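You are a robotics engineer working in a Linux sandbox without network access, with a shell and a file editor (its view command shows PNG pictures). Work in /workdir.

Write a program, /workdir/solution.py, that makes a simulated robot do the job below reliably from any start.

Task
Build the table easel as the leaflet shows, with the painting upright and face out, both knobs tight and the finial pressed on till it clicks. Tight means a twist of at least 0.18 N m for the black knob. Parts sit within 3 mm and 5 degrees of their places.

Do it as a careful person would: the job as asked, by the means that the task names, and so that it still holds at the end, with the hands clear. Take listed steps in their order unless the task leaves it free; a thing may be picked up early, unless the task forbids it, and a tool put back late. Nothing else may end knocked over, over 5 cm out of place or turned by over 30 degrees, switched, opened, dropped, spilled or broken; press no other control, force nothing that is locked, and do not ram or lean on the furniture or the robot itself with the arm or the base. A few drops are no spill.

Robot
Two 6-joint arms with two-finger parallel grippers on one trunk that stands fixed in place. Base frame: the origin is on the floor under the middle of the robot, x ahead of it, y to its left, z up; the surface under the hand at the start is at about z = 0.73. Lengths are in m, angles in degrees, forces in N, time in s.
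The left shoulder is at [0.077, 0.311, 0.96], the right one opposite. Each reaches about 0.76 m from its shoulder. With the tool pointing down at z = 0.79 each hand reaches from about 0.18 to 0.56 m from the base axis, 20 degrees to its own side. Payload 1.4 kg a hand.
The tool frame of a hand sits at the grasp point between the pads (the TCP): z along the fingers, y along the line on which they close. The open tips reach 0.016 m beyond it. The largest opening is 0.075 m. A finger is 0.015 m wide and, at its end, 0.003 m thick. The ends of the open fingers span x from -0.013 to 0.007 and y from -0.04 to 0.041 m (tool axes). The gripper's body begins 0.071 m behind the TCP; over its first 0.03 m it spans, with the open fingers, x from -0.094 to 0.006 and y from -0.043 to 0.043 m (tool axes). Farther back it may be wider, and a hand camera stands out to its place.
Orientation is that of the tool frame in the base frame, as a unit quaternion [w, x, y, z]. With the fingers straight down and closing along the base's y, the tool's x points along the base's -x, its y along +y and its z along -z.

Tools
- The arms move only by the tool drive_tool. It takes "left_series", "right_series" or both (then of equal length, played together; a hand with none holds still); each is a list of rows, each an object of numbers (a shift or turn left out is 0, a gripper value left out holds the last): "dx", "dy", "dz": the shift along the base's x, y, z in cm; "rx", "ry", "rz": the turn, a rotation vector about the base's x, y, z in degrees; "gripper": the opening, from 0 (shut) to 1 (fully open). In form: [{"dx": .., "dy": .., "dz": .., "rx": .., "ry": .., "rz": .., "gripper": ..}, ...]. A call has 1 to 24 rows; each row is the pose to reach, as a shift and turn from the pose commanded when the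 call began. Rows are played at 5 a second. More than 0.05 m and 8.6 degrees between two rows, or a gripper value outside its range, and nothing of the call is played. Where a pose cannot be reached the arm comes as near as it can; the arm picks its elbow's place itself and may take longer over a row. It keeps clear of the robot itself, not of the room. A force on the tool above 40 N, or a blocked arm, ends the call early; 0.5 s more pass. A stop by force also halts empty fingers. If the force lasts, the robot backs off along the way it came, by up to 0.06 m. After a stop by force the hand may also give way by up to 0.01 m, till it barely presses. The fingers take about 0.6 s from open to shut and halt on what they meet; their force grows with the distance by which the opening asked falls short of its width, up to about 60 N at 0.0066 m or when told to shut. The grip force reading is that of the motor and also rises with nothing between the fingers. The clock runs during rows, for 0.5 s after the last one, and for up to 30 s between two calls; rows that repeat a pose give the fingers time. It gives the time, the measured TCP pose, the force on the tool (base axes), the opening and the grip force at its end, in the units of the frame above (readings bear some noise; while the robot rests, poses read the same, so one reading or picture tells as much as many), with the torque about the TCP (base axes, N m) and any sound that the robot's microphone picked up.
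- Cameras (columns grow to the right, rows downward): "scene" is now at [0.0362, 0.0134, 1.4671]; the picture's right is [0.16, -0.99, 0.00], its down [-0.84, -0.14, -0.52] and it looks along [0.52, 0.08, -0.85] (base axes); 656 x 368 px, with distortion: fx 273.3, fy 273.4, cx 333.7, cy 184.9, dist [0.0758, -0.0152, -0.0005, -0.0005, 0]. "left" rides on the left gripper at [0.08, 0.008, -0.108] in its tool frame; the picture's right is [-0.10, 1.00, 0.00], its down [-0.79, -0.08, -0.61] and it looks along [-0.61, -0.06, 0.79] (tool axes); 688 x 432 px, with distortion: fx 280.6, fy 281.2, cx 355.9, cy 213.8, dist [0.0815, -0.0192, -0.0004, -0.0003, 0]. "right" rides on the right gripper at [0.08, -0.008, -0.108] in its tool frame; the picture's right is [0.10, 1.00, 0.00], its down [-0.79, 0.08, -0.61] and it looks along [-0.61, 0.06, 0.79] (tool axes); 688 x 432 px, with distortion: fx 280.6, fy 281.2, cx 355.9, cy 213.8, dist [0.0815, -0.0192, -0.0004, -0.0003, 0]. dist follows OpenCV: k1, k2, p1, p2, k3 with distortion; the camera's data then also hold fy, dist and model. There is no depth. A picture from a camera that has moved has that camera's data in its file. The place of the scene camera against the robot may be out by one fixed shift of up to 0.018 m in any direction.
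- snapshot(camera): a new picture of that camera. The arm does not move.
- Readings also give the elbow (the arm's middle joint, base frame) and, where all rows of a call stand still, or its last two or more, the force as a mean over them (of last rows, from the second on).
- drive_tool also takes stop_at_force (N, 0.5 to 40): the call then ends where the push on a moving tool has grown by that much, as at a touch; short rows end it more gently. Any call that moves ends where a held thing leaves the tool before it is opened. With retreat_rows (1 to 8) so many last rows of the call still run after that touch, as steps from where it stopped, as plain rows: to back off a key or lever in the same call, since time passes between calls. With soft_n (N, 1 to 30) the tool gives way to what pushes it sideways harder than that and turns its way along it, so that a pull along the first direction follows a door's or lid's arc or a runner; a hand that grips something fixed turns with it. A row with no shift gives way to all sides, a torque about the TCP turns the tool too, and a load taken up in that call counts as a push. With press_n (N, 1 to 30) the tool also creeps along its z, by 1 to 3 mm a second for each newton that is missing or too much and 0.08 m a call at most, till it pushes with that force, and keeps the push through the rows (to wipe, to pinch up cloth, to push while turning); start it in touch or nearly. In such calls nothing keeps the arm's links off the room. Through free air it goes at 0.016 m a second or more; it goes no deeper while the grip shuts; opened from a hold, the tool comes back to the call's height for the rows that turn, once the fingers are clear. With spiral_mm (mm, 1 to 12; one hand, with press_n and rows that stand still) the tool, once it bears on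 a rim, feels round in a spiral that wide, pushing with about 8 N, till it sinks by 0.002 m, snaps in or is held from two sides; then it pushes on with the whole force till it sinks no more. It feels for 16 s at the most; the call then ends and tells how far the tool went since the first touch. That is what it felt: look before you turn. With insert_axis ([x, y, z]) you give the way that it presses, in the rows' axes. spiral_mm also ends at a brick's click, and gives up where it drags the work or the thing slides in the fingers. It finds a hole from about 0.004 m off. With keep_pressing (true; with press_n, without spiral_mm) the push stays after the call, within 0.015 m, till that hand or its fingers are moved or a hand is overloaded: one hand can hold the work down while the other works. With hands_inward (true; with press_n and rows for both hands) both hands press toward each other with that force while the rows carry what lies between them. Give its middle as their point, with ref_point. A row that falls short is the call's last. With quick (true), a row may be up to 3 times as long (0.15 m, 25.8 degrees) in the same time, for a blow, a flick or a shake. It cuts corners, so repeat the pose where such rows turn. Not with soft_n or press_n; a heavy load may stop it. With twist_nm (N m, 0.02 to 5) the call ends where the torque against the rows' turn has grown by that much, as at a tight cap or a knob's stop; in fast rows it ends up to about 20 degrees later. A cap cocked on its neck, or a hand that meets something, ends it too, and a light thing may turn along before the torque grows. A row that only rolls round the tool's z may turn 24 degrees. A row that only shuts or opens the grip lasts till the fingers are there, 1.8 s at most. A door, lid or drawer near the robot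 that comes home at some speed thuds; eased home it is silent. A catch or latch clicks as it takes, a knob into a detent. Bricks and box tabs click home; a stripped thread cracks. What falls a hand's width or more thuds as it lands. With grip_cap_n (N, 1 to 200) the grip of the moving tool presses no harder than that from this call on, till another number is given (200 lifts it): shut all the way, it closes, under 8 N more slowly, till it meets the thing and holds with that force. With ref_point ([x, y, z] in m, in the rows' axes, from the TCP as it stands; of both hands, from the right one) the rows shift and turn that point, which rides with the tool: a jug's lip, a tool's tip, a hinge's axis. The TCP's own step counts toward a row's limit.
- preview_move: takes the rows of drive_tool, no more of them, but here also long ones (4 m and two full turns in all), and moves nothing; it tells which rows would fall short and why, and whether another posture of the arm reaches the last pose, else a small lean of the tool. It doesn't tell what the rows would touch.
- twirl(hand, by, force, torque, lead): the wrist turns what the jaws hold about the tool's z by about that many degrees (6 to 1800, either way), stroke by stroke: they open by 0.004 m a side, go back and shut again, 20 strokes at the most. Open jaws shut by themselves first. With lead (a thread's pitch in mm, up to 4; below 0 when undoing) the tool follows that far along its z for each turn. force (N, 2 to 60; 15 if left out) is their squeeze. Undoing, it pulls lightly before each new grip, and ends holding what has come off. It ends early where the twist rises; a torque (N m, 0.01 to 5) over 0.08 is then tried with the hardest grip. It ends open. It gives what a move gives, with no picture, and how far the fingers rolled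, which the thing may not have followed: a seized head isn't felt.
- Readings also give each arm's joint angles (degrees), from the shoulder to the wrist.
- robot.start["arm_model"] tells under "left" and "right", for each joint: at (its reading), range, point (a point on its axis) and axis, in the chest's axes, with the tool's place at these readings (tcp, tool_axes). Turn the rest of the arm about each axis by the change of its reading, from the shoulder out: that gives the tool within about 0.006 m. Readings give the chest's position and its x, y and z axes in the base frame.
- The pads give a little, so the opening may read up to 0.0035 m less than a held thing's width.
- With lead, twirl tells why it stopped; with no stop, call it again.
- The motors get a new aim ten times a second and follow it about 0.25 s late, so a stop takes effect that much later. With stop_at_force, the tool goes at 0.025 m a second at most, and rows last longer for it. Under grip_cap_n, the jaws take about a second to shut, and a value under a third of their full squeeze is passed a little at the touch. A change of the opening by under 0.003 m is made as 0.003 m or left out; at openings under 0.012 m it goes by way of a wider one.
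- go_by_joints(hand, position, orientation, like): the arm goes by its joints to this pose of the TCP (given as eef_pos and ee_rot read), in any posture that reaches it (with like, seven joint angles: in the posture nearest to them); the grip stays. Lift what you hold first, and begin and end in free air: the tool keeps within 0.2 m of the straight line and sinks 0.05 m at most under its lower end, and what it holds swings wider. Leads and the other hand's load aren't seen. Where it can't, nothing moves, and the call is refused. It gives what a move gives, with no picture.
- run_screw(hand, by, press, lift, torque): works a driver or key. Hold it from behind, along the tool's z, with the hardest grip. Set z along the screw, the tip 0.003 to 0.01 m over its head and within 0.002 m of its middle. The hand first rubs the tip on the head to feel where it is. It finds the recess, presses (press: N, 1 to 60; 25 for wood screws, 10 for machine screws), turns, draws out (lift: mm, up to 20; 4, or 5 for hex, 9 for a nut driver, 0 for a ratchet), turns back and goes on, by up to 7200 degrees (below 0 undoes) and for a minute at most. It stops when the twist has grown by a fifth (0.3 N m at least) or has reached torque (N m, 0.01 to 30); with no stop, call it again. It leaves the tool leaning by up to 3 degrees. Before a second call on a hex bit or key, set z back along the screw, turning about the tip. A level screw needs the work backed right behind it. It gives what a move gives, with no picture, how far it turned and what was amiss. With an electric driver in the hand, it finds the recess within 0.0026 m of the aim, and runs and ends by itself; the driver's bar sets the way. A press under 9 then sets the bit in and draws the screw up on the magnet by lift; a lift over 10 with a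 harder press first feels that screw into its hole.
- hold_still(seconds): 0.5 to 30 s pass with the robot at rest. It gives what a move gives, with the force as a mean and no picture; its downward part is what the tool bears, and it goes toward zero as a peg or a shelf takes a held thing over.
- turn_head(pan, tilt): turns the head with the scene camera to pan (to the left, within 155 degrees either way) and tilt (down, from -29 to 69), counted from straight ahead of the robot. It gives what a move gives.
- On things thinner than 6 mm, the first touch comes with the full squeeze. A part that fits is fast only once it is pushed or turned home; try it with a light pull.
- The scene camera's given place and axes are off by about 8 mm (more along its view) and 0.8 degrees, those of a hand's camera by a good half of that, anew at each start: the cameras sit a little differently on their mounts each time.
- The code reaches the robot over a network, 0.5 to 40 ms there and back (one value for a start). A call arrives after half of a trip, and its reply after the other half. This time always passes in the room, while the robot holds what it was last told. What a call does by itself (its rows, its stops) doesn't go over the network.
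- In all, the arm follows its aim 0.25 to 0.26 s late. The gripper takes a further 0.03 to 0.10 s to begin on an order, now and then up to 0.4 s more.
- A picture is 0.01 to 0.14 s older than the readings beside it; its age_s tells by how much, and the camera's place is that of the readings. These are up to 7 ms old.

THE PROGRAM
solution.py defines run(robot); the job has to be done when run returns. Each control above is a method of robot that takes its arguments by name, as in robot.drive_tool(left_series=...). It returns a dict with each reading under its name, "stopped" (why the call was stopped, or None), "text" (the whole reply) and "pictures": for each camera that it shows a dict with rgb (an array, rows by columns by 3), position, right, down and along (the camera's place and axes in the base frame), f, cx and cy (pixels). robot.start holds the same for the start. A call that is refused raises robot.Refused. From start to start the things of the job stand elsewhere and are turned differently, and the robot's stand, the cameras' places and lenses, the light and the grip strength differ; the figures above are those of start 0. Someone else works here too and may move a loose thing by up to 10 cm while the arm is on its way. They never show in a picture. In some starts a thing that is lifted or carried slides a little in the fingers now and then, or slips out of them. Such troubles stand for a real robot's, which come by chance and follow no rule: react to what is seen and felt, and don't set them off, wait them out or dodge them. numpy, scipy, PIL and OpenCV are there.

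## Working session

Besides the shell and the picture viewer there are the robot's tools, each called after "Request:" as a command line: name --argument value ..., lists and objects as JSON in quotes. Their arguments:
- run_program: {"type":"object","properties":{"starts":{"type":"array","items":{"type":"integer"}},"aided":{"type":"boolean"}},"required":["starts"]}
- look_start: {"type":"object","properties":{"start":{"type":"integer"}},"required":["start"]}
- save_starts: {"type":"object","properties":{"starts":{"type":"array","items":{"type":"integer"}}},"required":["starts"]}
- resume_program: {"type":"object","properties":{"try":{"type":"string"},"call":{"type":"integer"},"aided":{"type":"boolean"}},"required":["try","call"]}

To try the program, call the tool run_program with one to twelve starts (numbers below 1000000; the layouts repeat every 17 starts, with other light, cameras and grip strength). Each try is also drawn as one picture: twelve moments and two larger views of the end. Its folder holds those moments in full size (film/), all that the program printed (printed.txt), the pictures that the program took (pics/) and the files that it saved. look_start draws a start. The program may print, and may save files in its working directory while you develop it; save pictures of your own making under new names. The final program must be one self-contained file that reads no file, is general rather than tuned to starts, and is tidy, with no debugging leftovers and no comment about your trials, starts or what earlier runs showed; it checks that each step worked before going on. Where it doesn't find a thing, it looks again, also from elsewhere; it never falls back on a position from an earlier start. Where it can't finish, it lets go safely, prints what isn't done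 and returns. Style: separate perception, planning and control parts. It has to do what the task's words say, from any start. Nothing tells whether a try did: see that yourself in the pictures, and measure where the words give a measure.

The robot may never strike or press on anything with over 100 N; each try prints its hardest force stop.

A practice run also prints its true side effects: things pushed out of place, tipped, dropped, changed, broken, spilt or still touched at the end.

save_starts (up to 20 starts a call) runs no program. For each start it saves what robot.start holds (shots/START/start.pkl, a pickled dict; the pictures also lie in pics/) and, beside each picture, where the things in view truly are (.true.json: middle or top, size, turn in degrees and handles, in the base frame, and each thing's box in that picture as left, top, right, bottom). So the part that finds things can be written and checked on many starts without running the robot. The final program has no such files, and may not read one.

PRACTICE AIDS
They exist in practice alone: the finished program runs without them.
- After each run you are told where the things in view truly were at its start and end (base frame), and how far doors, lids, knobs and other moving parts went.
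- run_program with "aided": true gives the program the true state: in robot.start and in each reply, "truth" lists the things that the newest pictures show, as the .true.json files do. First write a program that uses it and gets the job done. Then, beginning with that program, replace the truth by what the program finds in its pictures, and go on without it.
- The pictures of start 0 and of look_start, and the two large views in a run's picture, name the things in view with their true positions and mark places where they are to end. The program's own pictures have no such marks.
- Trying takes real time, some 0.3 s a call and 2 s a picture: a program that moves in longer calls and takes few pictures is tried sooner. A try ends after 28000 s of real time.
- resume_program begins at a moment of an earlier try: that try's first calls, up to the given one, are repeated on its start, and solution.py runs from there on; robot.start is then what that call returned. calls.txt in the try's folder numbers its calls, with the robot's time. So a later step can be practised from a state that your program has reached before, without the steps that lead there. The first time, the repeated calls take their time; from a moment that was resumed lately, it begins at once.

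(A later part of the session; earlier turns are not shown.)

```bash
cd /workdir/dev; sed -n 420,510p src/m_fitting.py; cat src/l1_skills.py src/l2_scouting.py
```

```text
        self.let_go(self.height)


class Tightening(Turning):
    """Turns a knob that sits on its stud till it is tight."""

    TIGHT = 0.26
    # The hand keeps the frame leaning back in its slots, for rocking it walks the pegs out.
    LEAN = 1.2 * MM

    def __init__(self, handling, step, thing):
        hand, grasp, _ = handling.planner.best_finisher(thing)
        super().__init__(handling, step, thing, hand)
        self.open_grasp, self.free_torques, self.turned = grasp, [0.17], 0.0
        self.aside = shift(*(self.base.pose @ EASEL)[:3, 1] * self.LEAN)

    @property
    def spin(self):
        return heading(inverse(self.part_at(0)) @ self.hand.pose @ inverse(self.grasp))

    @property
    def twist(self):
        """By how much the torque is over that of the knob's free turning."""
        return self.torque - np.median(self.free_torques)

    def turn_on(self, start, end, per_row):
        """Turns the gripped knob; tells whether it met with resistance."""
        try:
            self.stroke(start, end, self.height - 0.5 * MM, per_row, opening=0.0, twist_nm=0.22)
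            resisted = self.twist > self.TIGHT / 2
        except Stopped as stop:
            note("  ", stop, "T %.2f" % self.torque)  # DEV
            resisted = True
        if abs(self.hand.opening - self.thing.width) > 4 * MM:
            raise Setback(f"the fingers slid off the {self.step.name}")
        angle = (start - end) / 2 - wrap(self.spin - (start + end) / 2)
        self.turned += max(angle, 10 * DEG)
        self.free_torques += [] if resisted else [self.torque]
        self.thing.local = self.thing.local @ shift(z=-THREAD_PITCH * angle / (2 * math.pi))
        self.world.loosen(self.thing, spread((0.1, 0.1, 0.07), 0.1))
        return resisted

    def is_tight(self):
        """Turns on a little, slowly: the knob must hold against that."""
        start = self.spin
        for angle in (2.5, 4.5, 6.5, 9):
            self.stroke(self.spin, start - angle * DEG, self.height, 1.5 * DEG)
            if self.twist > self.TIGHT:
                return True
        return False

    def screw_down(self, spins):
        """A tight knob takes the whole easel along, so near the seat the strokes are made slowly and in short pieces."""
        for count in itertools.count():
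            self.stroke(spins.mean() + wrap(self.spin - spins.mean()), spins[0], self.height, opening=self.thing.width + TAKING_SLACK)
            if count % 3 == 0:
                self.review()
            piece, per_row = (65 * DEG, SPIN_STEP) if self.height > 2.8 * MM else (24 * DEG, 3.5 * DEG)
            for start, end in itertools.pairwise(np.linspace(spins[0], spins[-1], 1 + math.ceil(np.ptp(spins) / piece))):
                if self.turn_on(start, end, per_row) and self.is_tight():
                    return
            if self.turned > 9 * 2 * math.pi:
                raise Setback(f"the {self.step.name} does not come tight")

    def leave(self):
        """Lets go and looks: the easel may have turned about the stud."""
        self.handling.open_and_withdraw(self.hand, self.thing.width + 5 * MM)
        self.world.loosen(self.base, spread_at(self.base.pose, pose(None, self.thing.middle), spread((2, 2, 0), (0, 0, 3))))
        self.handling.look(self.hand, [self.thing])
        self.review(0.4 * MM)

    def run(self):
        self.handling.attempt = self.hand, self.tool_at(0)
        spins = self.spins()
        entries = np.array([self.tool_at(self.height, spin) @ shift(z=-BACK_OFF) for spin in spins])
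        entry = np.argmax(joint_room(self.hand.rough_joints(entries)))
        note("spins", spins[[0, -1]] / DEG, self.hand.name, "tilt", angle_between(self.grasp[:3, 2], -Z) / DEG, self.grasp[:3, 3] * 1e3)  # DEV
        self.handling.park(self.watcher)
        self.handling.go(self.hand, self.hand.joints_to_reach(entries[entry]), self.thing.width + TAKING_SLACK)
        self.glance()
        try:
            self.rig.line(self.hand, self.tool_at(self.height, spins[entry]))
            self.screw_down(spins)
        finally:
            self.leave()
        if self.height > 2.5 * MM:
            raise Setback(f"the {self.step.name} binds above its seat")
        self.thing.fast = True


FITTINGS = {"peg": Pegging, "knob": Threading, "finial": Pressing}
# ======================================================================
# Control, part 2: looking, taking, passing and putting down
# ======================================================================

class Handling:
    def __init__(self, world, rig, planner):
        self.world, self.rig, self.planner = world, rig, planner
        self.attempt, self.in_view, self.easel_misses = None, set(), 0

    def make_room(self, hand, tools):
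        """Takes the other arm away if it is too near to some poses of this one's tool."""
        other = self.world.other(hand)
        if not self.world.held_by(other) and self.planner.in_the_way(hand, tools):
            self.park(other)

    def go(self, hand, posture, opening=None):
        """Takes a hand to a posture; the other arm makes room if it has to."""
        other = self.world.other(hand)
        self.make_room(hand, hand.frames_at(posture)[6:])
        path = self.planner.path(hand, posture)
        if path is None and not self.world.held_by(other):
            self.park(other)
            path = self.planner.path(hand, posture)
        if path is None:
            raise Setback(f"the {hand.name} arm has no free way")
        self.rig.travel(hand, path, opening)
        self.shake(hand)

    def park(self, hand):
        """Takes a hand out of the way, after the other one if that blocks it."""
        for mover in (hand, self.world.other(hand), hand):
            if np.abs(hand.q - PARKED).max() < 5 * DEG:
                return
            path = self.planner.path(mover, PARKED)
            if path is not None:
                self.rig.travel(mover, path)
                self.shake(mover)

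    def shake(self, hand, shift_mm=0.3, turn_deg=0.5):
        """What a hand holds may have shifted a little in its fingers."""
        thing = self.world.held_by(hand)
        if thing:
            self.world.loosen(thing, thing.slipping(shift_mm, turn_deg))

    def close_on(self, hand, thing, tool, width):
        """Grips a part that lies between the fingers, which centre it and square it up."""
        off = step_between(hand.pose, thing.pose @ tool) * (1, 0, 1, 0, 1, 0)
        self.rig.grip(hand, max(0.0, width - thing.kind.squeeze))
        note("  grip", hand.opening, width, self.rig.reply[hand.name + "_finger_force"])  # DEV
        if not -4.5 * MM < hand.opening - width < 2.5 * MM:
            self.open_and_withdraw(hand, width + 5 * MM)
            raise Missing(thing)
        self.world.put(thing, hand.pose @ nudge(off) @ inverse(tool), np.zeros((6, 6)), hand, hand)
        self.shake(hand, 0.9, 1.6)
        thing.place, thing.width, thing.fast, hand.load = None, width, False, thing.kind.mass

    def stir(self, thing):
        """Whatever lies near a part that is taken or put down may shift a little."""
        for other in self.world.things:
            if other.known and other.parent is None and np.linalg.norm(other.middle - thing.middle) < other.shape.radius + thing.shape.radius:
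                self.world.loosen(other, 0.3 ** 2 * other.surprises)

    def observe(self, hand, wanted=()):
        """Updates the belief from a new picture of a hand's camera; gives the view and the merit of each thing in it."""
        view = View(self.world, self.rig.picture(hand.name), hand.camera)
        TRACE.append(("look", hand.name, dump(self.world), [self.world.things.index(t) for t in wanted], self.rig.robot.count))  # DEV
        before = [inverse(view.pose) @ t.pose for t in wanted]  # DEV
        if self.world.doubt(hand.camera, hand)[1, 1] > (0.4 * MM) ** 2:
            view.match_fingers()
        found = view.check([thing for thing in self.world.things if thing in wanted
                            or thing.known and np.linalg.norm(thing.middle - view.pose[:3, 3]) < 0.4 + thing.shape.radius])
        note("  look", hand.name, "#%d" % self.rig.robot.count, len(found), "bad:", [t.kind.name for t in found if not found[t]], [(t.kind.name, found.get(t) and round(float(found[t]), 2), six(step_between(b, inverse(view.pose) @ t.pose))) for t, b in zip(wanted, before)])  # DEV
        return view, found

    def watch_easel(self, matches):
        """The easel has moved if several pictures in a row show few of its parts where they are believed to be."""
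        if len(matches) > 2:
            self.easel_misses = self.easel_misses + 1 if np.mean(matches) < 0.3 else 0
        if self.easel_misses > 2:
            self.easel_misses = 0
            raise Missing(self.world.one("base"))

    def look(self, hand, wanted=()):
        """Gives those of the wanted things that a new picture shows where they are believed to be."""
        view, found = self.observe(hand, wanted)
        self.watch_easel([bool(found[thing]) for thing in found if thing.place])
        for thing in found:
            is_due = found[thing] if thing.kind.name == "painting" else thing in wanted and not thing.parent
            if is_due and len(thing.other_ways) and view.turn_right_way_round(thing) and thing in wanted:
                self.attempt = None
                raise Setback(f"the {thing.kind.name} is another way round than it seemed")
        self.in_view = set(found)
        return {thing for thing in wanted if found.get(thing)}

    def examine(self, thing):
        """Looks at a loose part from where its telling details show, till it is clear which way round it lies."""
        for _ in range(3):
            outlook = len(thing.other_ways) and self.planner.best_close_look(thing)
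            if not outlook:
                return
            self.go(*outlook)
            self.world.loosen(thing, on_a_level(thing.pose, 0.7, 0.5, 0.3, 0.5))
            view, found = self.observe(outlook[0], [thing])
            note("  examine", thing.kind.name, "%.1f" % view.telling(thing))  # DEV
            if not (view.turn_right_way_round(thing) or found.get(thing)):
                raise Missing(thing)

    def reach(self, hand, goal):
        """Takes the tool along its own axis to a pose; backs off and comes again if it lands too far off."""
        aim = goal
        for tolerance in (1.5 * MM, 2 * MM, 2.5 * MM, math.inf):
            self.rig.line(hand, aim, 0.04)
            miss = step_between(goal, hand.pose)[:3]
            note("  reach", six(step_between(goal, hand.pose)))  # DEV
            if np.linalg.norm(miss * (1, 0.6, 1)) < tolerance:
                break
            aim = aim @ shift(*np.clip(-0.4 * miss, -MM, MM))
            self.rig.line(hand, goal @ shift(z=min(miss[2], 0) - 16 * MM))
            if miss[2] < -6 * MM:
                raise Stopped(f"the {hand.name} hand has met something")

    def seize(self, hand, thing, tool, width):
        """Brings the fingers round a part, looking twice on the way, and shuts them."""
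        self.attempt = hand, thing.pose @ tool
        self.go(hand, hand.joints_to_reach(thing.pose @ tool @ shift(z=-BACK_OFF)), self.planner.opening_round(hand, thing, tool, width))
        for back in (BACK_OFF, 0.6 * BACK_OFF):
            if not thing.parent:
                self.world.loosen(thing, on_a_level(thing.pose, 0.7, 0.5, 0.3, 0.5))
            if not self.look(hand, [thing]) and (thing in self.in_view or not thing.place):
                raise Setback(f"the {thing.place.name} is not seen clearly") if thing.place else Missing(thing)
            self.rig.line(hand, thing.pose @ tool @ shift(z=0.4 * BACK_OFF - back))
        self.reach(hand, thing.pose @ tool)
        self.close_on(hand, thing, tool, width)

    def take(self, hand, thing, grasp):
        """Takes a part from where it rests, or from the other hand."""
        giver, held_before = thing.holder, thing.width
        self.seize(hand, thing, grasp.tool[0], grasp.width[0])
        if giver:
            self.open_and_withdraw(giver, held_before)
        else:
            self.stir(thing)
            self.rig.line(hand, shift(*resting(thing.pose, thing.kind).clear) @ hand.pose)
        self.look(hand, [thing])

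    def open_and_withdraw(self, hand, width):
        self.rig.grip(hand, width + LEAVING_SLACK)
        hand.load = 0.0
        self.rig.line(hand, self.planner.way_out(hand, BACK_OFF))
        if self.planner.clearance(hand, hand.q, self.planner.space()) < 5 * MM:
            self.rig.line(hand, self.planner.way_out(hand, BACK_OFF / 2))

    def pass_over(self, thing, route):
        giver = thing.holder
        self.go(giver, giver.joints_to_reach(route.pose @ inverse(thing.local)))
        self.look(giver, [thing])
        self.take(self.world.other(giver), thing, route.next_grasp)

    def put_down(self, thing, spot):
        hand = thing.holder
        self.attempt = hand, spot @ inverse(thing.local)
        self.make_room(hand, [spot @ inverse(thing.local)])
        self.go(hand, hand.joints_to_reach(shift(z=0.03) @ spot @ inverse(thing.local)))
        self.look(hand, [thing])
        self.rig.line(hand, shift(z=8 * MM) @ spot @ inverse(thing.local))
        self.rig.line(hand, shift(z=-2.5 * MM) @ spot @ inverse(thing.local), 0.02, free=False)
        off = step_between(pose(None, thing.middle), pose(None, thing.middle) @ pose(thing.pose[:3, :3] @ spot[:3, :3].T))
        x, y, _ = thing.middle - apply(spot, thing.shape.middle)
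        T = shift(x, y) @ spot @ turn(spot[2, :3] * off[5])
        note("  put down", six(step_between(T, thing.pose)))  # DEV
        self.stir(thing)
        self.world.put(thing, T, on_a_level(T, 2, 2, 0.5, 0.3))
        self.open_and_withdraw(hand, thing.width)
        if not self.look(hand, [thing]):
            raise Missing(thing)

    def shove(self, hand, thing, start, end):
        """Pushes or drags a part with the shut fingertips; afterward it has to be found anew."""
        self.attempt, tip = (hand, start), (start @ FINGERTIP)[:3, 3]
        spot = apply(inverse(thing.pose), tip)
        self.park(self.world.other(hand))
        self.go(hand, hand.joints_to_reach(shift(z=0.03) @ start), FULL_OPENING)
        self.world.loosen(thing, on_a_level(thing.pose, 0.7, 0.5, 0.3, 0.5))
        if not self.look(hand, [thing]):
            raise Missing(thing)
        start, end = shift(*apply(thing.pose, spot) - tip) @ np.array([start, end])
        self.rig.line(hand, shift(z=0.018) @ start, opening=0.0)
        self.rig.line(hand, start, 0.03, free=False)
        self.rig.line(hand, end, 0.03, free=False)
        self.rig.line(hand, shift(z=0.03) @ blend(start, end, 0.85), via=[blend(start, end, 0.85)], free=False)
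        self.rig.grip(hand, FULL_OPENING / 2)
        self.stir(thing)
        self.attempt = None
        raise Missing(thing, "had to be pushed within reach")

    def bring(self, thing, goal):
        """Gets the part into a hand that can put it at the goal; gives the look-alike pose that it will have there."""
        for _ in range(7):
            _, route = self.planner.easiest([thing], goal)
            note(" route", thing.kind.name, "%.1f" % route.cost, route.hand.name, route.then, *([(route.grasp.tool[0, :3, 3] * 1e3).round(), route.grasp.tool[0, :3, 2].round(2), route.grasp.tool[0, :3, 1].round(2)] if route.grasp else []), route.pose[..., :3, 3].round(3).tolist())  # DEV
            if route.then == "shove":
                self.shove(route.hand, thing, *route.pose)
            elif not thing.holder:
                self.park(self.world.other(route.hand))
                self.take(route.hand, thing, route.grasp)
            elif route.then == "other hand":
                self.pass_over(thing, route)
            elif route.then == "table":
                self.put_down(thing, route.pose)
            else:
                return route.pose
        raise Setback(f"no way was found to hold the {thing.kind.name} right")
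# ======================================================================
# Control, part 3: looking round for things
# ======================================================================

HEAD_POSES = ((0, 58), (18, 52), (-18, 52), (0, 66))


def points_around(places, radius):
    """A grid of points just over the table, within a radius of any of the places."""
    step = min(radius / 3, 0.035)
    grid = np.stack(np.meshgrid(*(np.arange(low, high, step) for low, high in WORK_AREA.T), TABLE_Z + 0.02), -1).reshape(-1, 3)
    near = np.linalg.norm(grid[:, None, :2] - np.array(places)[:, :2], axis=2).min(1) < radius
    return grid[near & (grid[:, 0] > 0.2) & (grid[:, 0] < 0.7)]


class Scouting:
    def __init__(self, handling):
        self.handling, self.world, self.rig, self.planner = handling, handling.world, handling.rig, handling.planner
        self.finder, self.head_pose, self.surveyed = Finder(self.world), None, False
        self.head_poses, self.blank = collections.deque(HEAD_POSES), (self.world.values(), self.world.cov.copy())

    @property
    def unknown(self):
        return [thing for thing in self.world.things if not thing.known]

    def head_view(self, head_pose):
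        turned, self.head_pose = head_pose != self.head_pose, head_pose
        if turned:
            self.rig.turn_head(*head_pose)
        picture = self.rig.picture("scene")
        if turned:
            self.world.put(self.world.head, picture.stated_pose, spread((10, 10, 13), 0.6))
        return View(self.world, picture, self.world.head)

    def find_flat_things(self):
        """Finds the base, the tray and the board with the head's camera."""
        flat = [thing for thing in self.world.things if thing.kind.lies_flat]
        for head_pose in self.head_poses:
            view = self.head_view(head_pose)
            self.finder.find_flat_things(view)
            if all(thing.known for thing in flat):
                return
        raise Setback(f"the {self.unknown[0].kind.name} was not found")

    def look_over(self, points, most):
        """Takes pictures of some points with each free hand, as long as they add enough. Forgets loose parts that are gone."""
        merits = collections.defaultdict(list)
        for hand in self.world.hands.values():
            for _ in range(most if len(points) and not self.world.held_by(hand) else 0):
                posture, gain = self.planner.best_overview(hand, points, self.finder.shots)
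                note("  overview", hand.name, "%.3f" % (gain / len(points)))  # DEV
                if gain < 0.04 * len(points):
                    break
                self.handling.go(hand, posture)
                view, found = self.handling.observe(hand)
                self.finder.keep(view, found)
                for thing in found:
                    merits[thing].append(found[thing])
            self.handling.park(hand)
        for thing in merits:
            if len(merits[thing]) >= 2 and not (any(merits[thing]) or thing.parent or thing.kind.lies_flat):
                self.world.forget(thing)

    def find_parts(self, points):
        """Looks for the missing parts at these points first, then where they seem to be, then everywhere."""
        everywhere = points_around([self.world.origin.pose[:3, 3]], 1.0)
        for count in range(7):
            if not self.unknown:
                return
            self.look_over(points, 3 if count else 5)
            if count == 4:
                self.finder.start_over()
            places = self.finder.find_parts(0.56 if count else 0.62, 0.02 * min(count, 2))
            points = points_around(places, 0.04) if places and count != 2 else everywhere
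        if self.unknown:
            self.head_poses.rotate(-1)
            raise Setback(f"the {self.unknown[0].kind.name} was not found")

    def park_hands(self):
        for hand in self.world.hands.values():
            self.handling.park(hand)

    def survey(self):
        """Finds all the things of the job, and maps whatever else stands about."""
        self.world.restore(self.blank[0])
        self.world.cov, self.world.clutter, self.head_pose = self.blank[1].copy(), Clutter(Clutter.limits()), None
        self.park_hands()
        self.find_flat_things()
        self.world.clutter = Clutter.seen_in(self.finder.shots, self.world.things).raised()
        self.find_parts(points_around([self.world.one(name).middle for name in ("tray", "board")], 0.25))
        self.world.clutter = Clutter.seen_in(self.finder.shots, self.world.things)
        self.finder.shots, self.surveyed = [], True
        checkpoint(self.rig, "surveyed")  # DEV

    def find_again(self, places):
        """Finds the things that were forgotten, beginning round some places. Meanwhile the hands keep well over the table."""
        clutter, self.world.clutter = self.world.clutter, self.world.clutter.raised()
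        try:
            self.find_flat_things()
            self.find_parts(points_around(places, 0.11))
            clutter = Clutter.seen_in(self.finder.shots, self.world.things, clutter)
        finally:
            self.world.clutter, self.finder.shots = clutter, []

    def check_base(self):
        """Looks with the head's camera whether the base still stands where it is believed."""
        view, base = self.head_view(self.head_pose or HEAD_POSES[0]), self.world.one("base")
        TRACE.append(("head", dump(self.world), self.rig.robot.count))  # DEV
        note("  head #%d" % self.rig.robot.count, view.amounts([base])[base].round(), view.merits_at(base, [np.eye(4)], base.surprises))  # DEV
        if not base.holder and view.amounts([base])[base] > 10 and view.merits_at(base, [np.eye(4)], base.surprises)[0] < 0.5:
            raise Missing(base)

    def catch_up(self, places):
        """Makes sure that all things are known; those that were lost were last at these places."""
        if not self.surveyed:
            self.survey()
        elif self.unknown:
            self.find_again(places)
        else:
            self.check_base()
```

```bash
cd /workdir/dev; cat src/k_rig.py src/c3_steps.py; python tp.py 034_start76 034_start80 | tail -60
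```

```text
# ======================================================================
# Control, part 1: moving the soft arms, and keeping the belief up to date
# ======================================================================

FRICTION = np.array([0.3, 0.3, 0.45, 0.75, 0.75, 0.78]) * DEG
FRICTION_PER_NM = np.array([0, 0.125, 0.11, 0.3, 0.8, 0]) * DEG
DROOP = np.array([-0.05, 0.2, -0.3, 0.1, 0, -0.1]) * DEG
ROWS_PER_CALL = 24
ROW_SHIFT, ROW_TURN = 0.047, 8.2 * DEG


def eased(rows):
    """Fractions of a way that takes that many rows at full speed, with a soft start and stop."""
    k = np.arange(max(2, math.ceil(rows + 2.1)))
    speed = np.minimum(np.minimum(k + 0.6, k[::-1] + 0.4), 2.5)
    return np.cumsum(speed) / speed.sum()


def rows_between(tools, shift_per_row, turn_per_row):
    """How many rows each step along a series of poses takes."""
    steps = inverse(tools[:-1]) @ tools[1:]
    return np.maximum(np.linalg.norm(steps[:, :3, 3], axis=1) / shift_per_row,
                      Rotation.from_matrix(steps[:, :3, :3]).magnitude() / turn_per_row)


def directions(start, postures):
    """For each posture of a series, which way (-1 to 1) each joint is going."""
    way, ways = np.zeros(6), []
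    for step in np.diff(np.r_[[start], postures], axis=0):
        way = np.clip(way + step / (0.15 * DEG), -1, 1)
        ways.append(way)
    return np.array(ways)


class Rig:
    """Sends the robot's calls. Each command leads its joint by the friction, which is learnt on the way."""

    def __init__(self, robot, world):
        self.robot, self.world = robot, world
        self.trim = {hand: np.zeros((2, 6)) for hand in world.hands.values()}
        self.clicks = 0
        self.take_in(robot.start)
        for name, hand in world.hands.items():
            hand.lens = Lens(robot.start["pictures"][name])
        self.aim = {hand: hand.q for hand in world.hands.values()}
        self.adrift = set()

    def take_in(self, reply):
        for name, hand in self.world.hands.items():
            q = joints_for(name, from_quaternion(reply[f"{name}_ee_rot"], reply[f"{name}_eef_pos"]))
            moved = np.zeros(6) if hand.q is None else q - hand.q
            self.world.arm_moved(hand, q, np.clip(hand.came_from + moved / (0.12 * DEG), -1, 1))
            hand.opening = reply[f"{name}_grip_width"]
        self.reply = reply
        self.clicks += bool(re.search("heard.*(snap|click)", reply["text"]))

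    def lead(self, hand, postures, ways):
        torques = gravity_torques(hand.name, postures, hand.load)
        sag = (torques - gravity_torques(hand.name, postures)) / STIFFNESS
        up, down = self.trim[hand]
        return ways * (FRICTION + FRICTION_PER_NM * np.abs(torques) + (up - down) / 2) + DROOP + (up + down) / 2 - sag

    def send(self, hand, aims, opening=None, **options):
        """Plays a series of joint commands, in as many rows and calls as it takes."""
        aims = np.r_[[self.aim[hand]], np.clip(aims, JOINT_LOW + 0.1 * DEG, JOINT_HIGH - 0.1 * DEG)]
        counts = rows_between(tool_at(hand.name, aims), ROW_SHIFT, ROW_TURN).astype(int) + 1
        aims = np.concatenate([np.linspace(a, b, n + 1)[1:] for a, b, n in zip(aims, aims[1:], counts)])
        for part in np.array_split(aims, math.ceil(len(aims) / ROWS_PER_CALL)):
            start, tools = tool_at(hand.name, self.aim[hand]), tool_at(hand.name, part)
            turns = Rotation.from_matrix(tools[:, :3, :3] @ start[:3, :3].T).as_rotvec(degrees=True)
            rows = [dict(zip(("dx", "dy", "dz", "rx", "ry", "rz"), row))
                    for row in np.c_[(tools[:, :3, 3] - start[:3, 3]) * 100, turns].tolist()]
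            if opening is not None:
                rows[0]["gripper"] = float(np.clip(opening / FULL_OPENING, 0, 1))
            self.aim[hand] = part[-1]
            self.play(hand, rows, **options)

    def play(self, hand, rows, **options):
        try:
            self.take_in(self.robot.drive_tool(**{f"{hand.name}_series": rows}, **options))
            stop, short = self.reply["stopped"], re.search("out of reach.*", self.reply["text"])
        except self.robot.Refused as refusal:
            stop, short = str(refusal), None
        if stop or short:
            note("  STOP", hand.name, stop, short and short[0][40:], hand.q / DEG, self.aim[hand] / DEG)  # DEV
        for arm in self.aim:
            if stop or (short and arm is hand):
                self.resync(arm)
        held = self.world.held_by(hand)
        if held and "left the tool" in (stop or ""):
            raise Slipped(held)
        if stop or (short and len(rows) > 1):
            raise Stopped(f"the {hand.name} arm was stopped: {stop or short[0]}")

    def follow(self, hand, postures, push=None, free=True, **options):
        """Goes through the postures; `push` is a force and a torque (tool axes) to bear on something meanwhile."""
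        if not np.all(np.isfinite(postures)):
            raise Setback(f"the {hand.name} arm cannot reach that far")
        if hand in self.adrift:
            self.resync(hand)
        play, start = hand.local[3], hand.q
        ways = directions(start + hand.came_from * play, postures)
        came_from = np.where(np.abs(ways) > 0.9, ways, hand.came_from)
        postures = postures - came_from * play
        postures, ways = np.r_[[start], postures, postures[-1:]], np.r_[0.7 * ways[1:2], ways, ways[-1:]]
        aims = postures + self.lead(hand, postures, ways)
        if push is not None:
            aims += np.outer(np.minimum(np.arange(len(aims)) / 3, 1), jacobian(hand.name, postures[-1]).T @ push / STIFFNESS)
        self.send(hand, aims, **options)
        moved = (np.abs(hand.q - start) > 0.25 * DEG) & (np.abs(ways[-1]) > 0.9)
        hand.came_from = np.where(moved, ways[-1], hand.came_from)
        miss = postures[-1] - hand.q
        TRACE.append(("move", hand.name, start, postures, aims, hand.q, free, self.reply))  # DEV
        if free and rows_between(tool_at(hand.name, np.array([postures[-1], hand.q])), 14 * MM, 3.5 * DEG)[0] > 1:
            self.resync(hand)
            passed = np.linalg.norm((postures - hand.q) * JOINT_REACH, axis=1).argmin()
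            self.follow(hand, postures[passed::-1][:5], free=False)
            raise Stopped(f"the {hand.name} arm did not get where it was sent")
        if free:
            lesson = 0.35 * np.clip(miss, -0.7 * DEG, 0.7 * DEG) * np.array([ways[-1] > 0.9, ways[-1] < -0.9])
            self.trim[hand] = np.clip(self.trim[hand] + lesson, -0.8 * DEG, 0.8 * DEG)

    def travel(self, hand, path, opening=None):
        """Goes straight from posture to posture."""
        postures = []
        for a, b in zip(np.r_[[hand.q], path], path):
            fine = np.linspace(a, b, 21)
            rows = np.r_[0, np.cumsum(np.maximum(rows_between(tool_at(hand.name, fine), 0.04, 7 * DEG), np.abs(b - a).max() / (180 * DEG)))]
            postures += [a + t * (b - a) for t in np.interp(eased(rows[-1]) * rows[-1], rows, np.linspace(0, 1, 21))]
        self.follow(hand, np.array(postures), opening=opening)

    def line(self, hand, goal, speed=0.05, via=(), **options):
        """Takes the tool straight to a pose, maybe by way of others."""
        corners, tools = [hand.pose, *via, goal], []
        for a, b, rows in zip(corners, corners[1:], rows_between(np.array(corners), speed / 5, 4 * DEG)):
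            tools += [blend(a, b, t) for t in eased(rows)]
        self.follow(hand, hand.joints_to_reach(np.array(tools)), **options)

    def resync(self, hand):
        """Makes the present pose the commanded one, which is not known after a call that ended early."""
        T = tool_at(hand.name, hand.q)
        x, y, z, w = Rotation.from_matrix(T[:3, :3]).as_quat()
        self.aim[hand] = hand.q
        try:
            self.take_in(self.robot.go_by_joints(hand=hand.name, position=T[:3, 3].tolist(), orientation=[w, x, y, z],
                                                 like=list(self.reply[f"{hand.name}_joint angles"])))
            self.adrift.discard(hand)
        except self.robot.Refused as refusal:
            note("  NO RESYNC", refusal)  # DEV
            self.adrift.add(hand)

    def grip(self, hand, opening):
        self.send(hand, [self.aim[hand]], opening)

    def picture(self, name):
        return Picture(self.robot.snapshot(camera=name)["pictures"][name])

    def turn_head(self, pan, tilt):
        self.take_in(self.robot.turn_head(pan=pan, tilt=tilt))
# ======================================================================
# The leaflet: which part goes where, in the easel's axes
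# ======================================================================

@dataclass(eq=False)
class Step:
    """A part comes from direction `out`; its `tips` meet the `hosts`, and `travel` later it is let go at `release`."""
    name: str
    kind: Kind
    place: np.ndarray
    hosts: tuple = ()
    travel: float = 0.0
    tips: np.ndarray = None
    out: np.ndarray = None
    release: np.ndarray = None

    def lifted(self, height):
        return shift(*self.out * height) @ (self.place if self.release is None else self.release)


def leaflet():
    steps = [Step("base", KINDS["base"], inverse(EASEL))]

    def add(name, place, hosts, travel, tips=((0, 0, 0),), out=Z):
        steps.append(Step(name, KINDS[name.split()[-1]], place, tuple(hosts), travel * MM, np.multiply(tips, MM), out))
        return steps[-1]

    sides = {"left": -PITCH, "right": PITCH}
    mast = add("mast", at_mm(z=-32), steps[:1], 32)
    uprights = [add(f"{side} upright", at_mm(x, 0, -32), steps[:1], 32) for side, x in sides.items()]
    for (side, x), upright in zip(sides.items(), uprights):
        add(f"{side} peg", at_mm(x, 0, 22) @ turn_x(-90 * DEG), [upright], 32, [(0, 0, 24)], -Y)
    ledge = add("ledge", at_mm(z=27), uprights, 193, [(x, 0, 0) for x in sides.values()])
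    painting = add("painting", at_mm(0, -16, 41), [ledge], 7, [(-85, -8, 0), (85, -8, 0)])
    painting.release = at_mm(0, -25, 41) @ turn_x(10 * DEG) @ at_mm(0, 8, 0)
    add("holder", at_mm(z=151), [mast], 69)
    add("rail", at_mm(z=194), uprights, 31, [(x, 0, -7) for x in sides.values()])
    for (side, x), upright in zip(sides.items(), uprights):
        add(f"{side} collar", at_mm(x, 0, 205.5), [upright], 17, [(0, 0, -4.5)])
    for (side, x), upright in zip(sides.items(), uprights):
        add(f"{side} knob", at_mm(x, 0, 210), [upright], 8)
    add("finial", at_mm(z=209), [mast], 11)
    return steps


STEPS = leaflet()
034_start76 last call 1109
   paint 535:-2.2 828:-1.1 831:-2.2 902:-0.7 908:-1.9 1109:-1.1
   peg+1 377:-3.3 379:-0.8 665:0.9 670:-1.0 848:0.2 1109:1.3
   peg-1 338:-13.5 342:-1.0 578:0.2 990:2.4 1010:1.3 1109:0.3
034_start80 last call 1010
   paint 367:0.2 585:-0.9 704:0.3 820:1.6 821:0.1 862:1.3 864:0.1 875:1.3 877:0.1 896:1.3 1010:1.3
   peg+1 655:-0.0 700:1.1 706:-0.8 748:0.9 752:-0.3 760:0.9 761:-0.3 769:0.9 770:-0.3 771:0.9 775:-0.3 776:0.9 1010:1.1
   peg-1 223:-12.7 228:-1.0 234:-3.3 238:-0.8 662:1.3 879:3.9 894:2.7 900:0.8 964:3.0 987:0.9 989:-0.3 1010:-0.6
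```

```bash
cd /workdir/runs; for r in 034_start64 034_start65; do echo == $r; awk '/STEP right peg/{f=1} f' $r/log.txt | grep -E "move to|seen|TRUE.*peg|SETBACK|regrip|grip |route" | cut -c1-210 | head -58; done
```

```text
== 034_start64
 504.2  route peg 3.1 left goal [  2.   8. -31.] [-0.16 -0.59  0.79] [ 0.97 -0.26 -0.  ] [0.312, -0.026, 0.799]
 526.0   grip 0.0084 0.0097 56.1
 528.1  route peg 1.2 left goal [  2.   7. -33.] [-0.16 -0.59  0.79] [ 0.97 -0.26 -0.  ] [0.312, -0.026, 0.799]
 539.3   move to 44.0: height 43.6 off [[0.9, -0.0, 0.1], [0.8, -0.0, 0.1]] rot [-0.1 -0.3 -0.1] sd 3.08 F [-0.9, 2.5, 4.0] base [379. -28.] 168
 539.3   seen height 43.6 off [[0.9, -0.0, 0.1], [0.8, -0.0, 0.1]] rot [-0.1 -0.3 -0.1] sd 3.08 F [-0.9, 2.5, 4.0] base [379. -28.] 168
 543.5   seen height 43.9 off [[0.7, 0.0, 0.9], [0.6, 0.0, 0.5]] rot [ 0.6 -0.3 -0.2] sd 1.16 F [0.1, 1.6, 3.3] base [379. -28.] 168
 549.1   seen height 43.8 off [[0.8, 0.0, 1.0], [0.6, 0.0, 0.4]] rot [ 0.8 -0.2 -0.3] sd 0.47 F [-0.3, 2.2, 2.5] base [379. -28.] 168
 551.3   move to 38.0: height 37.1 off [[-3.9, 0.0, 1.8], [-3.8, 0.0, 1.7]] rot [0.  0.6 0.2] sd 0.70 F [-6.0, 5.0, 2.0] base [379. -28.] 168
 553.2   move to 25.0: height 31.0 off [[-1.6, -0.0, -2.2], [-1.1, -0.0, -1.5]] rot [-1.  -0.3  0.7] sd 0.80 F [-4.6, 7.1, 1.6] base [379. -28.] 168
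 553.2   seen height 30.4 off [[-1.2, -0.0, -1.1], [-0.7, -0.0, -1.4]] rot [ 0.5 -0.4  0.6] sd 0.94 F [-4.6, 7.1, 1.6] base [379. -28.] 168
 558.3   seen height 30.4 off [[-1.4, -0.0, -1.2], [-0.9, -0.0, -1.8]] rot [ 0.8 -0.3  0.7] sd 0.64 F [-4.5, 7.4, 2.1] base [379. -28.] 168
 561.5   seen height 30.6 off [[-1.6, -0.0, -1.0], [-1.0, -0.0, -1.8]] rot [ 1.2 -0.3  0.8] sd 0.57 F [-4.8, 6.5, 2.7] base [379. -28.] 168
 564.2   move to 20.0: height 27.8 off [[-0.3, -0.0, -6.1], [0.4, -0.0, -4.8]] rot [-1.9 -0.5  1. ] sd 0.80 F [-5.9, 6.9, 1.6] base [379. -28.] 168
 564.2   seen height 27.3 off [[-0.9, -0.0, -1.0], [0.2, -0.0, -5.4]] rot [ 6.3 -0.6  1.5] sd 4.10 F [-5.9, 6.9, 1.6] base [379. -29.] 168
 567.6   TRUE #278 [0.372, -0.029] 168.0 ('peg', [-66, -1, 22]) ('peg', [67, -17, 24])
 567.6   move to 17.3: height 16.8 off [[-0.2, 0.0, 0.6], [-0.1, 0.0, 0.6]] rot [0.  0.1 0.1] sd 4.13 F [-5.5, 6.7, 0.2] base [379. -29.] 168
 567.6   seen height 16.8 off [[-0.2, 0.0, 0.6], [-0.1, 0.0, 0.6]] rot [0.  0.1 0.1] sd 4.32 F [-5.5, 6.7, 0.2] base [379. -29.] 168
 572.0   seen height 15.3 off [[0.2, 0.0, 0.8], [0.2, 0.0, 0.9]] rot [-0.1 -0.  -0.1] sd 1.31 F [-5.5, 7.7, 0.8] base [379. -29.] 168
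 576.2   seen height 15.0 off [[-0.2, 0.0, 1.0], [-0.3, 0.0, 1.1]] rot [-0.1 -0.2 -0.1] sd 0.72 F [-3.5, 6.3, 1.2] base [379. -29.] 168
 578.5   TRUE #283 [0.371, -0.029] 168.0 ('peg', [-67, 0, 23]) ('peg', [65, -10, 24])
 578.5   move to 5.0: height 8.0 off [[0.3, 0.0, 1.4], [0.5, 0.0, 1.5]] rot [-0.2 -0.3  0.3] sd 0.85 F [-5.8, 9.1, 2.4] base [379. -29.] 168
 578.5   seen height 8.3 off [[0.5, 0.0, 1.8], [0.7, 0.0, 1.6]] rot [ 0.2 -0.3  0.3] sd 0.99 F [-5.8, 9.1, 2.4] base [379. -29.] 168
 583.3   seen height 10.7 off [[-1.8, 0.0, 6.7], [-0.1, 0.0, 2.5]] rot [ 5.9 -0.3  2.4] sd 4.04 F [-4.7, 8.9, 2.5] base [379. -29.] 168
 588.6   seen height 12.4 off [[-0.2, 0.0, 0.9], [0.1, -0.0, -0.9]] rot [2.6 0.1 0.5] sd 1.23 F [-5.4, 9.6, 1.7] base [379. -29.] 169
 594.0   TRUE #289 [0.371, -0.03] 169.0 ('peg', [-66, 0, 23]) ('peg', [65, -12, 24])
 594.0   seen height 12.3 off [[-0.4, 0.0, 1.0], [0.1, -0.0, -1.0]] rot [2.8 0.1 0.7] sd 0.62 F [-4.8, 9.0, 2.1] base [379. -29.] 169
 596.4   TRUE #291 [0.37, -0.032] 169.0 ('peg', [-67, 1, 27]) ('peg', [65, -7, 29])
 596.4   move to 2.3: height 5.3 off [[0.1, 0.1, 5.4], [0.4, 0.1, 5.2]] rot [ 0.3 -0.5  0.4] sd 0.88 F [-6.3, 10.6, 3.5] base [379. -29.] 169
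 596.4   seen height 8.5 off [[-1.5, 0.2, 5.7], [-1.0, 0.2, 4.6]] rot [ 1.6 -1.6  0.8] sd 2.09 F [-6.3, 10.6, 3.5] base [379. -29.] 168
 601.6   TRUE #293 [0.37, -0.032] 169.0 ('peg', [-66, 3, 28]) ('peg', [65, -7, 29])
 601.6   seen height 10.2 off [[-0.2, 0.4, 5.8], [0.1, 0.3, 3.6]] rot [ 3.1 -0.3  0.4] sd 1.28 F [-5.5, 10.5, 2.7] base [379. -30.] 169
 603.5   TRUE #295 [0.365, -0.034] 173.0 ('peg', [-66, 11, 22]) ('peg', [66, -4, 22])
 603.5   seen height 5.8 off [[-1.2, -0.1, -2.1], [1.8, 0.1, 2.0]] rot [-5.7 -0.9  4.4] sd 1.81 F [-3.0, 7.5, 2.4] base [373. -34.] 173
 610.6   seen height 5.0 off [[-0.4, -0.0, -1.0], [2.6, 0.1, 4.2]] rot [-7.4  0.2  4.2] sd 0.63 F [-4.0, 7.2, 1.0] base [373. -34.] 173
 614.0   grip 0.0128 0.0097 56.2
 617.2 SETBACK the peg is not where it was
 773.5   TRUE #355 [0.365, -0.035] 173.0 ('peg', [66, -4, 22])
 786.7 SETBACK the peg was not found
 797.7   TRUE #365 [0.365, -0.035] 173.0 ('peg', [-66, 10, 22]) ('peg', [66, -4, 22])
 821.8   TRUE #375 [0.365, -0.035] 173.0 ('peg', [66, -4, 22])
 833.4   TRUE #379 [0.365, -0.035] 173.0 ('peg', [-66, 10, 22]) ('peg', [66, -4, 22])
 883.3   TRUE #400 [0.365, -0.035] 173.0 ('peg', [66, -4, 22])
 888.2   TRUE #402 [0.365, -0.035] 173.0 ('peg', [-66, 10, 22]) ('peg', [66, -4, 22])
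 892.5   TRUE #404 [0.365, -0.035] 173.0 ('peg', [66, -4, 22])
 932.6   TRUE #413 [0.365, -0.035] 173.0 ('peg', [-66, 10, 22]) ('peg', [66, -4, 22])
 936.2 SETBACK the peg was not found
 958.6   TRUE #423 [0.365, -0.035] 173.0 ('peg', [66, -4, 22])
 965.4   TRUE #426 [0.365, -0.035] 173.0 ('peg', [-66, 10, 22]) ('peg', [66, -4, 22])
1063.5   TRUE #462 [0.365, -0.035] 173.0 ('peg', [66, -4, 22])
1101.9   TRUE #469 [0.365, -0.035] 173.0 ('peg', [-66, 10, 22]) ('peg', [66, -4, 22])
1110.5   TRUE #472 [0.365, -0.035] 173.0 ('peg', [66, -4, 22])
1119.0   TRUE #475 [0.365, -0.035] 173.0 ('peg', [-66, 10, 22]) ('peg', [66, -4, 22])
1143.7 SETBACK the peg was not found
1208.2   TRUE #508 [0.365, -0.035] 173.0 ('peg', [66, -4, 22])
1234.6   TRUE #519 [0.365, -0.035] 173.0 ('peg', [-66, 10, 22]) ('peg', [66, -4, 22])
1243.1   TRUE #522 [0.365, -0.035] 173.0 ('peg', [66, -4, 22])
1250.0   TRUE #525 [0.365, -0.035] 173.0 ('peg', [-66, 10, 22]) ('peg', [66, -4, 22])
1277.3   TRUE #536 [0.365, -0.035] 173.0 ('peg', [66, -4, 22])
== 034_start65
 486.7  route peg 2.8 left goal [-0.  6. 30.] [ 0.   -0.61 -0.79] [-1. -0.  0.] [0.296, 0.05, 0.799]
 521.5   grip 0.0084 0.0097 56.7
 523.6  route peg 1.3 left goal [ 0.  6. 31.] [ 0.   -0.61 -0.79] [-1. -0.  0.] [0.296, 0.05, 0.799]
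 536.2   move to 44.0: height 44.1 off [[-0.3, 0.0, -0.2], [-0.4, 0.0, -0.1]] rot [-0.1  0.2 -0.1] sd 2.99 F [4.0, 1.3, 0.4] base [362.  61.] 180
 536.2   seen height 44.1 off [[-0.3, 0.0, -0.2], [-0.4, 0.0, -0.1]] rot [-0.1  0.2 -0.1] sd 2.99 F [4.0, 1.3, 0.4] base [362.  61.] 180
 540.8   seen height 44.0 off [[-0.9, 0.0, 3.4], [-0.0, 0.0, 0.2]] rot [4.5 0.1 1.2] sd 0.95 F [2.7, 1.8, 0.2] base [362.  61.] 180
 549.0   seen height 44.0 off [[-1.1, 0.0, 3.3], [-0.2, -0.0, -0.2]] rot [5.  0.1 1.3] sd 0.53 F [3.5, 1.4, -0.4] base [362.  61.] 180
 551.1   move to 38.0: height 39.4 off [[1.1, -0.0, -3.3], [1.2, -0.0, -3.1]] rot [-0.3  0.   0.2] sd 0.79 F [-5.8, 2.6, 1.5] base [362.  61.] 180
 553.3   move to 25.0: height 30.9 off [[0.9, -0.0, -3.9], [1.3, -0.0, -3.3]] rot [-0.9 -0.9  0.7] sd 0.87 F [-5.5, 7.6, 2.9] base [362.  61.] 180
 553.3   seen height 30.9 off [[0.9, -0.0, -3.9], [1.3, -0.0, -3.3]] rot [-0.9 -0.9  0.7] sd 1.54 F [-5.5, 7.6, 2.9] base [362.  61.] 180
 561.8   seen height 30.6 off [[0.8, -0.0, -4.3], [1.1, -0.0, -3.7]] rot [-0.8 -0.9  0.5] sd 0.86 F [-5.6, 7.7, 2.6] base [362.  61.] 180
 564.0   move to 44.0: height 46.4 off [[-2.3, 0.0, 0.4], [-1.8, 0.0, 0.5]] rot [-0.1 -0.1  0.6] sd 1.02 F [4.9, -2.6, -3.3] base [362.  61.] 180
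 565.8   move to 38.0: height 37.7 off [[-0.3, -0.0, -1.6], [-0.4, -0.0, -1.5]] rot [-0.2 -0.2 -0.1] sd 1.05 F [-7.0, 2.5, 1.9] base [362.  61.] 180
 567.7   move to 25.0: height 30.8 off [[-1.0, -0.0, -2.0], [-0.6, -0.0, -1.5]] rot [-0.7 -0.3  0.7] sd 1.08 F [-5.8, 6.7, 2.6] base [362.  61.] 180
 567.7   seen height 30.7 off [[-1.9, 0.0, -0.3], [-1.2, -0.0, -1.2]] rot [ 1.2 -0.2  1.1] sd 0.99 F [-5.8, 6.7, 2.6] base [361.  61.] 180
 574.8   seen height 31.1 off [[-2.1, 0.0, -1.0], [-1.4, -0.0, -1.9]] rot [ 1.2 -0.2  1. ] sd 0.67 F [-6.0, 6.2, 2.7] base [361.  61.] 180
 577.7   TRUE #293 [0.363, 0.06] 180.0 ('peg', [-66, 0, 22]) ('peg', [66, -19, 22])
 577.7   move to 20.0: height 18.9 off [[-0.1, -0.0, -1.1], [-0.1, -0.0, -1.1]] rot [ 0.   0.4 -0.1] sd 0.83 F [-4.7, 4.3, 0.4] base [361.  61.] 180
 577.7   seen height 18.9 off [[-0.1, -0.0, -1.1], [-0.1, -0.0, -1.1]] rot [ 0.   0.4 -0.1] sd 1.51 F [-4.7, 4.3, 0.4] base [361.  61.] 180
 579.9   TRUE #294 [0.363, 0.06] 180.0 ('peg', [-66, 0, 22]) ('peg', [66, -14, 22])
 579.9   move to 8.9: height 12.9 off [[0.1, -0.0, -0.7], [0.5, -0.0, -0.4]] rot [-0.4 -0.1  0.6] sd 1.55 F [-6.5, 7.7, 3.5] base [361.  61.] 180
 579.9   seen height 13.6 off [[-0.8, 0.0, 1.0], [0.0, -0.0, -0.3]] rot [ 1.8 -0.   1.2] sd 1.00 F [-6.5, 7.7, 3.5] base [361.  61.] 180
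 586.4   TRUE #297 [0.363, 0.06] 180.0 ('peg', [-66, 1, 22]) ('peg', [66, -12, 22])
 586.4   seen height 12.9 off [[-0.4, 0.0, 0.2], [0.3, -0.0, -0.8]] rot [1.4 0.1 1. ] sd 0.54 F [-6.2, 5.5, 2.0] base [361.  61.] -180
 588.7   TRUE #299 [0.363, 0.059] -180.0 ('peg', [-66, 1, 23]) ('peg', [67, -7, 24])
 588.7   move to 2.9: height 5.3 off [[0.4, 0.0, 1.6], [0.5, 0.0, 1.4]] rot [ 0.3 -0.1  0.1] sd 0.74 F [-6.7, 7.5, 2.5] base [361.  61.] -180
 588.7   seen height 5.6 off [[0.6, 0.0, 1.4], [0.6, 0.0, 1.3]] rot [ 0.2 -0.1 -0.1] sd 0.70 F [-6.7, 7.5, 2.5] base [361.  60.] -180
 591.5   TRUE #301 [0.362, 0.059] -180.0 ('peg', [-67, 1, 23]) ('peg', [66, -5, 24])
 591.5   move to 0.6: height 4.4 off [[0.5, 0.0, 1.5], [0.7, 0.0, 1.5]] rot [ 0.1 -0.4  0.3] sd 0.74 F [-6.7, 10.0, 5.3] base [361.  60.] -180
 591.5   seen height 4.8 off [[0.7, 0.0, 1.7], [0.8, 0.0, 1.4]] rot [ 0.4 -0.3  0.2] sd 0.79 F [-6.7, 10.0, 5.3] base [361.  60.] -180
 594.2   move to 0.6: height 4.4 off [[0.4, 0.0, 2.0], [0.7, 0.0, 2.0]] rot [ 0.1 -0.5  0.4] sd 0.82 F [-6.0, 9.2, 5.3] base [361.  60.] -180
 594.2   seen height 4.7 off [[0.7, 0.0, 1.8], [0.9, 0.0, 1.9]] rot [-0.  -0.5  0.2] sd 0.85 F [-6.0, 9.2, 5.3] base [362.  60.] -180
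 600.9   seen height 7.0 off [[-0.4, 0.1, 1.8], [-0.1, 0.0, 0.0]] rot [ 2.5 -0.7  0.5] sd 3.59 F [-7.2, 8.2, 5.6] base [361.  59.] -179
 607.7   seen height 6.8 off [[0.1, 0.0, 0.5], [-0.0, -0.0, -1.1]] rot [ 2.2 -0.1 -0.1] sd 0.86 F [-5.8, 8.8, 5.1] base [361.  60.] -179
 609.1   seen height 6.3 off [[0.0, -0.0, -0.3], [-0.2, 0.0, 0.5]] rot [-1.2 -0.1 -0.3] sd 0.94 F [-6.3, 8.0, 4.0] base [361.  59.] -179
 613.6   TRUE #313 [0.362, 0.057] -179.0 ('peg', [-67, 2, 24]) ('peg', [66, -6, 24])
 616.9   seen height 6.3 off [[0.0, -0.0, -1.1], [-0.2, -0.0, -0.5]] rot [-0.8 -0.2 -0.2] sd 0.52 F [-6.0, 7.0, 4.2] base [361.  59.] -179
 619.9   grip 0.0084 0.0097 56.6
 619.9   regripped height 6.8 off [[-0.0, -0.1, -1.8], [0.3, -0.0, -0.9]] rot [-1.4 -0.2  0.4] sd 2.98 F [0.0, 4.8, 0.1] base [361.  59.] -179
 622.4   TRUE #318 [0.361, 0.056] -179.0 ('peg', [-67, 2, 24]) ('peg', [65, -2, 25])
 622.4   move to 0.6: height 2.3 off [[-0.1, -0.0, -0.8], [0.0, -0.0, -0.8]] rot [-0.  -0.3  0.3] sd 3.00 F [-4.8, 8.0, 2.7] base [361.  59.] -179
 622.4   seen height 2.3 off [[-0.1, -0.0, -0.8], [0.0, -0.0, -0.8]] rot [-0.  -0.3  0.3] sd 3.28 F [-4.8, 8.0, 2.7] base [361.  59.] -179
 628.4   seen height 3.1 off [[0.4, 0.0, 0.0], [0.6, -0.0, -0.4]] rot [ 0.6 -0.3  0.2] sd 0.94 F [-3.8, 7.5, 3.2] base [361.  59.] -179
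 633.6   seen height 3.1 off [[0.4, 0.0, 0.1], [0.3, -0.0, -0.2]] rot [ 0.5 -0.4 -0.2] sd 0.62 F [-5.4, 7.0, 2.7] base [361.  59.] -179
 635.7   move to 0.6: height 1.9 off [[0.4, 0.0, 0.7], [0.3, 0.0, 0.4]] rot [ 0.5 -0.5 -0. ] sd 0.65 F [-1.4, 5.8, 1.0] base [361.  59.] -179
 635.7   seen height 1.9 off [[0.4, 0.0, 0.7], [0.3, 0.0, 0.4]] rot [ 0.5 -0.5 -0. ] sd 1.49 F [-1.4, 5.8, 1.0] base [361.  59.] -179
 640.1   seen height 3.4 off [[0.8, -0.0, -0.3], [0.1, -0.0, -0.8]] rot [ 0.6 -0.1 -0.9] sd 1.08 F [-0.4, 5.8, 0.8] base [362.  58.] -179
 645.4   seen height 3.1 off [[0.9, -0.0, -0.5], [0.2, -0.0, -1.0]] rot [ 0.8 -0.1 -0.9] sd 0.70 F [-0.3, 5.9, -0.2] base [361.  58.] -179
 647.6   TRUE #328 [0.361, 0.054] -178.0 ('peg', [-67, 3, 26]) ('peg', [65, -2, 26])
 647.6   move to 0.6: height 3.0 off [[0.2, 0.0, -0.0], [0.3, 0.0, 0.2]] rot [-0.2 -0.1  0.2] sd 0.81 F [3.8, 2.4, 0.9] base [361.  58.] -179
 647.6   seen height 3.5 off [[0.0, -0.0, -0.1], [0.2, -0.0, -0.0]] rot [-0.  -0.1  0.2] sd 0.88 F [3.8, 2.4, 0.9] base [361.  57.] -179
 655.8   seen height 3.0 off [[0.9, -0.0, -0.5], [0.6, 0.0, 0.1]] rot [-0.9 -0.2 -0.4] sd 2.65 F [2.9, 2.7, 0.3] base [361.  57.] -179
 660.8   seen height 3.7 off [[-0.2, -0.1, -2.2], [0.2, -0.0, -0.4]] rot [-2.6 -0.2  0.5] sd 0.80 F [4.1, 2.2, 0.3] base [361.  57.] -179
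 662.3   TRUE #335 [0.356, 0.048] -174.0 ('peg', [-66, 2, 22]) ('peg', [66, -2, 22])
 662.3   seen height 2.5 off [[-0.1, -0.0, -0.3], [-0.4, 0.0, 0.6]] rot [-1.2 -0.  -0.5] sd 1.81 F [4.0, 1.9, -2.7] base [359.  49.] -174
 669.9   seen height 2.2 off [[0.0, -0.0, -1.4], [-0.6, 0.0, 2.6]] rot [-5.7 -0.8 -0.7] sd 0.60 F [2.9, 2.7, -2.7] base [358.  49.] -174
 673.4   TRUE #342 [0.356, 0.048] -174.0 ('peg', [-66, 2, 22]) ('peg', [66, 2, 21])
 673.4   grip 0.0 0.0097 39.4
```

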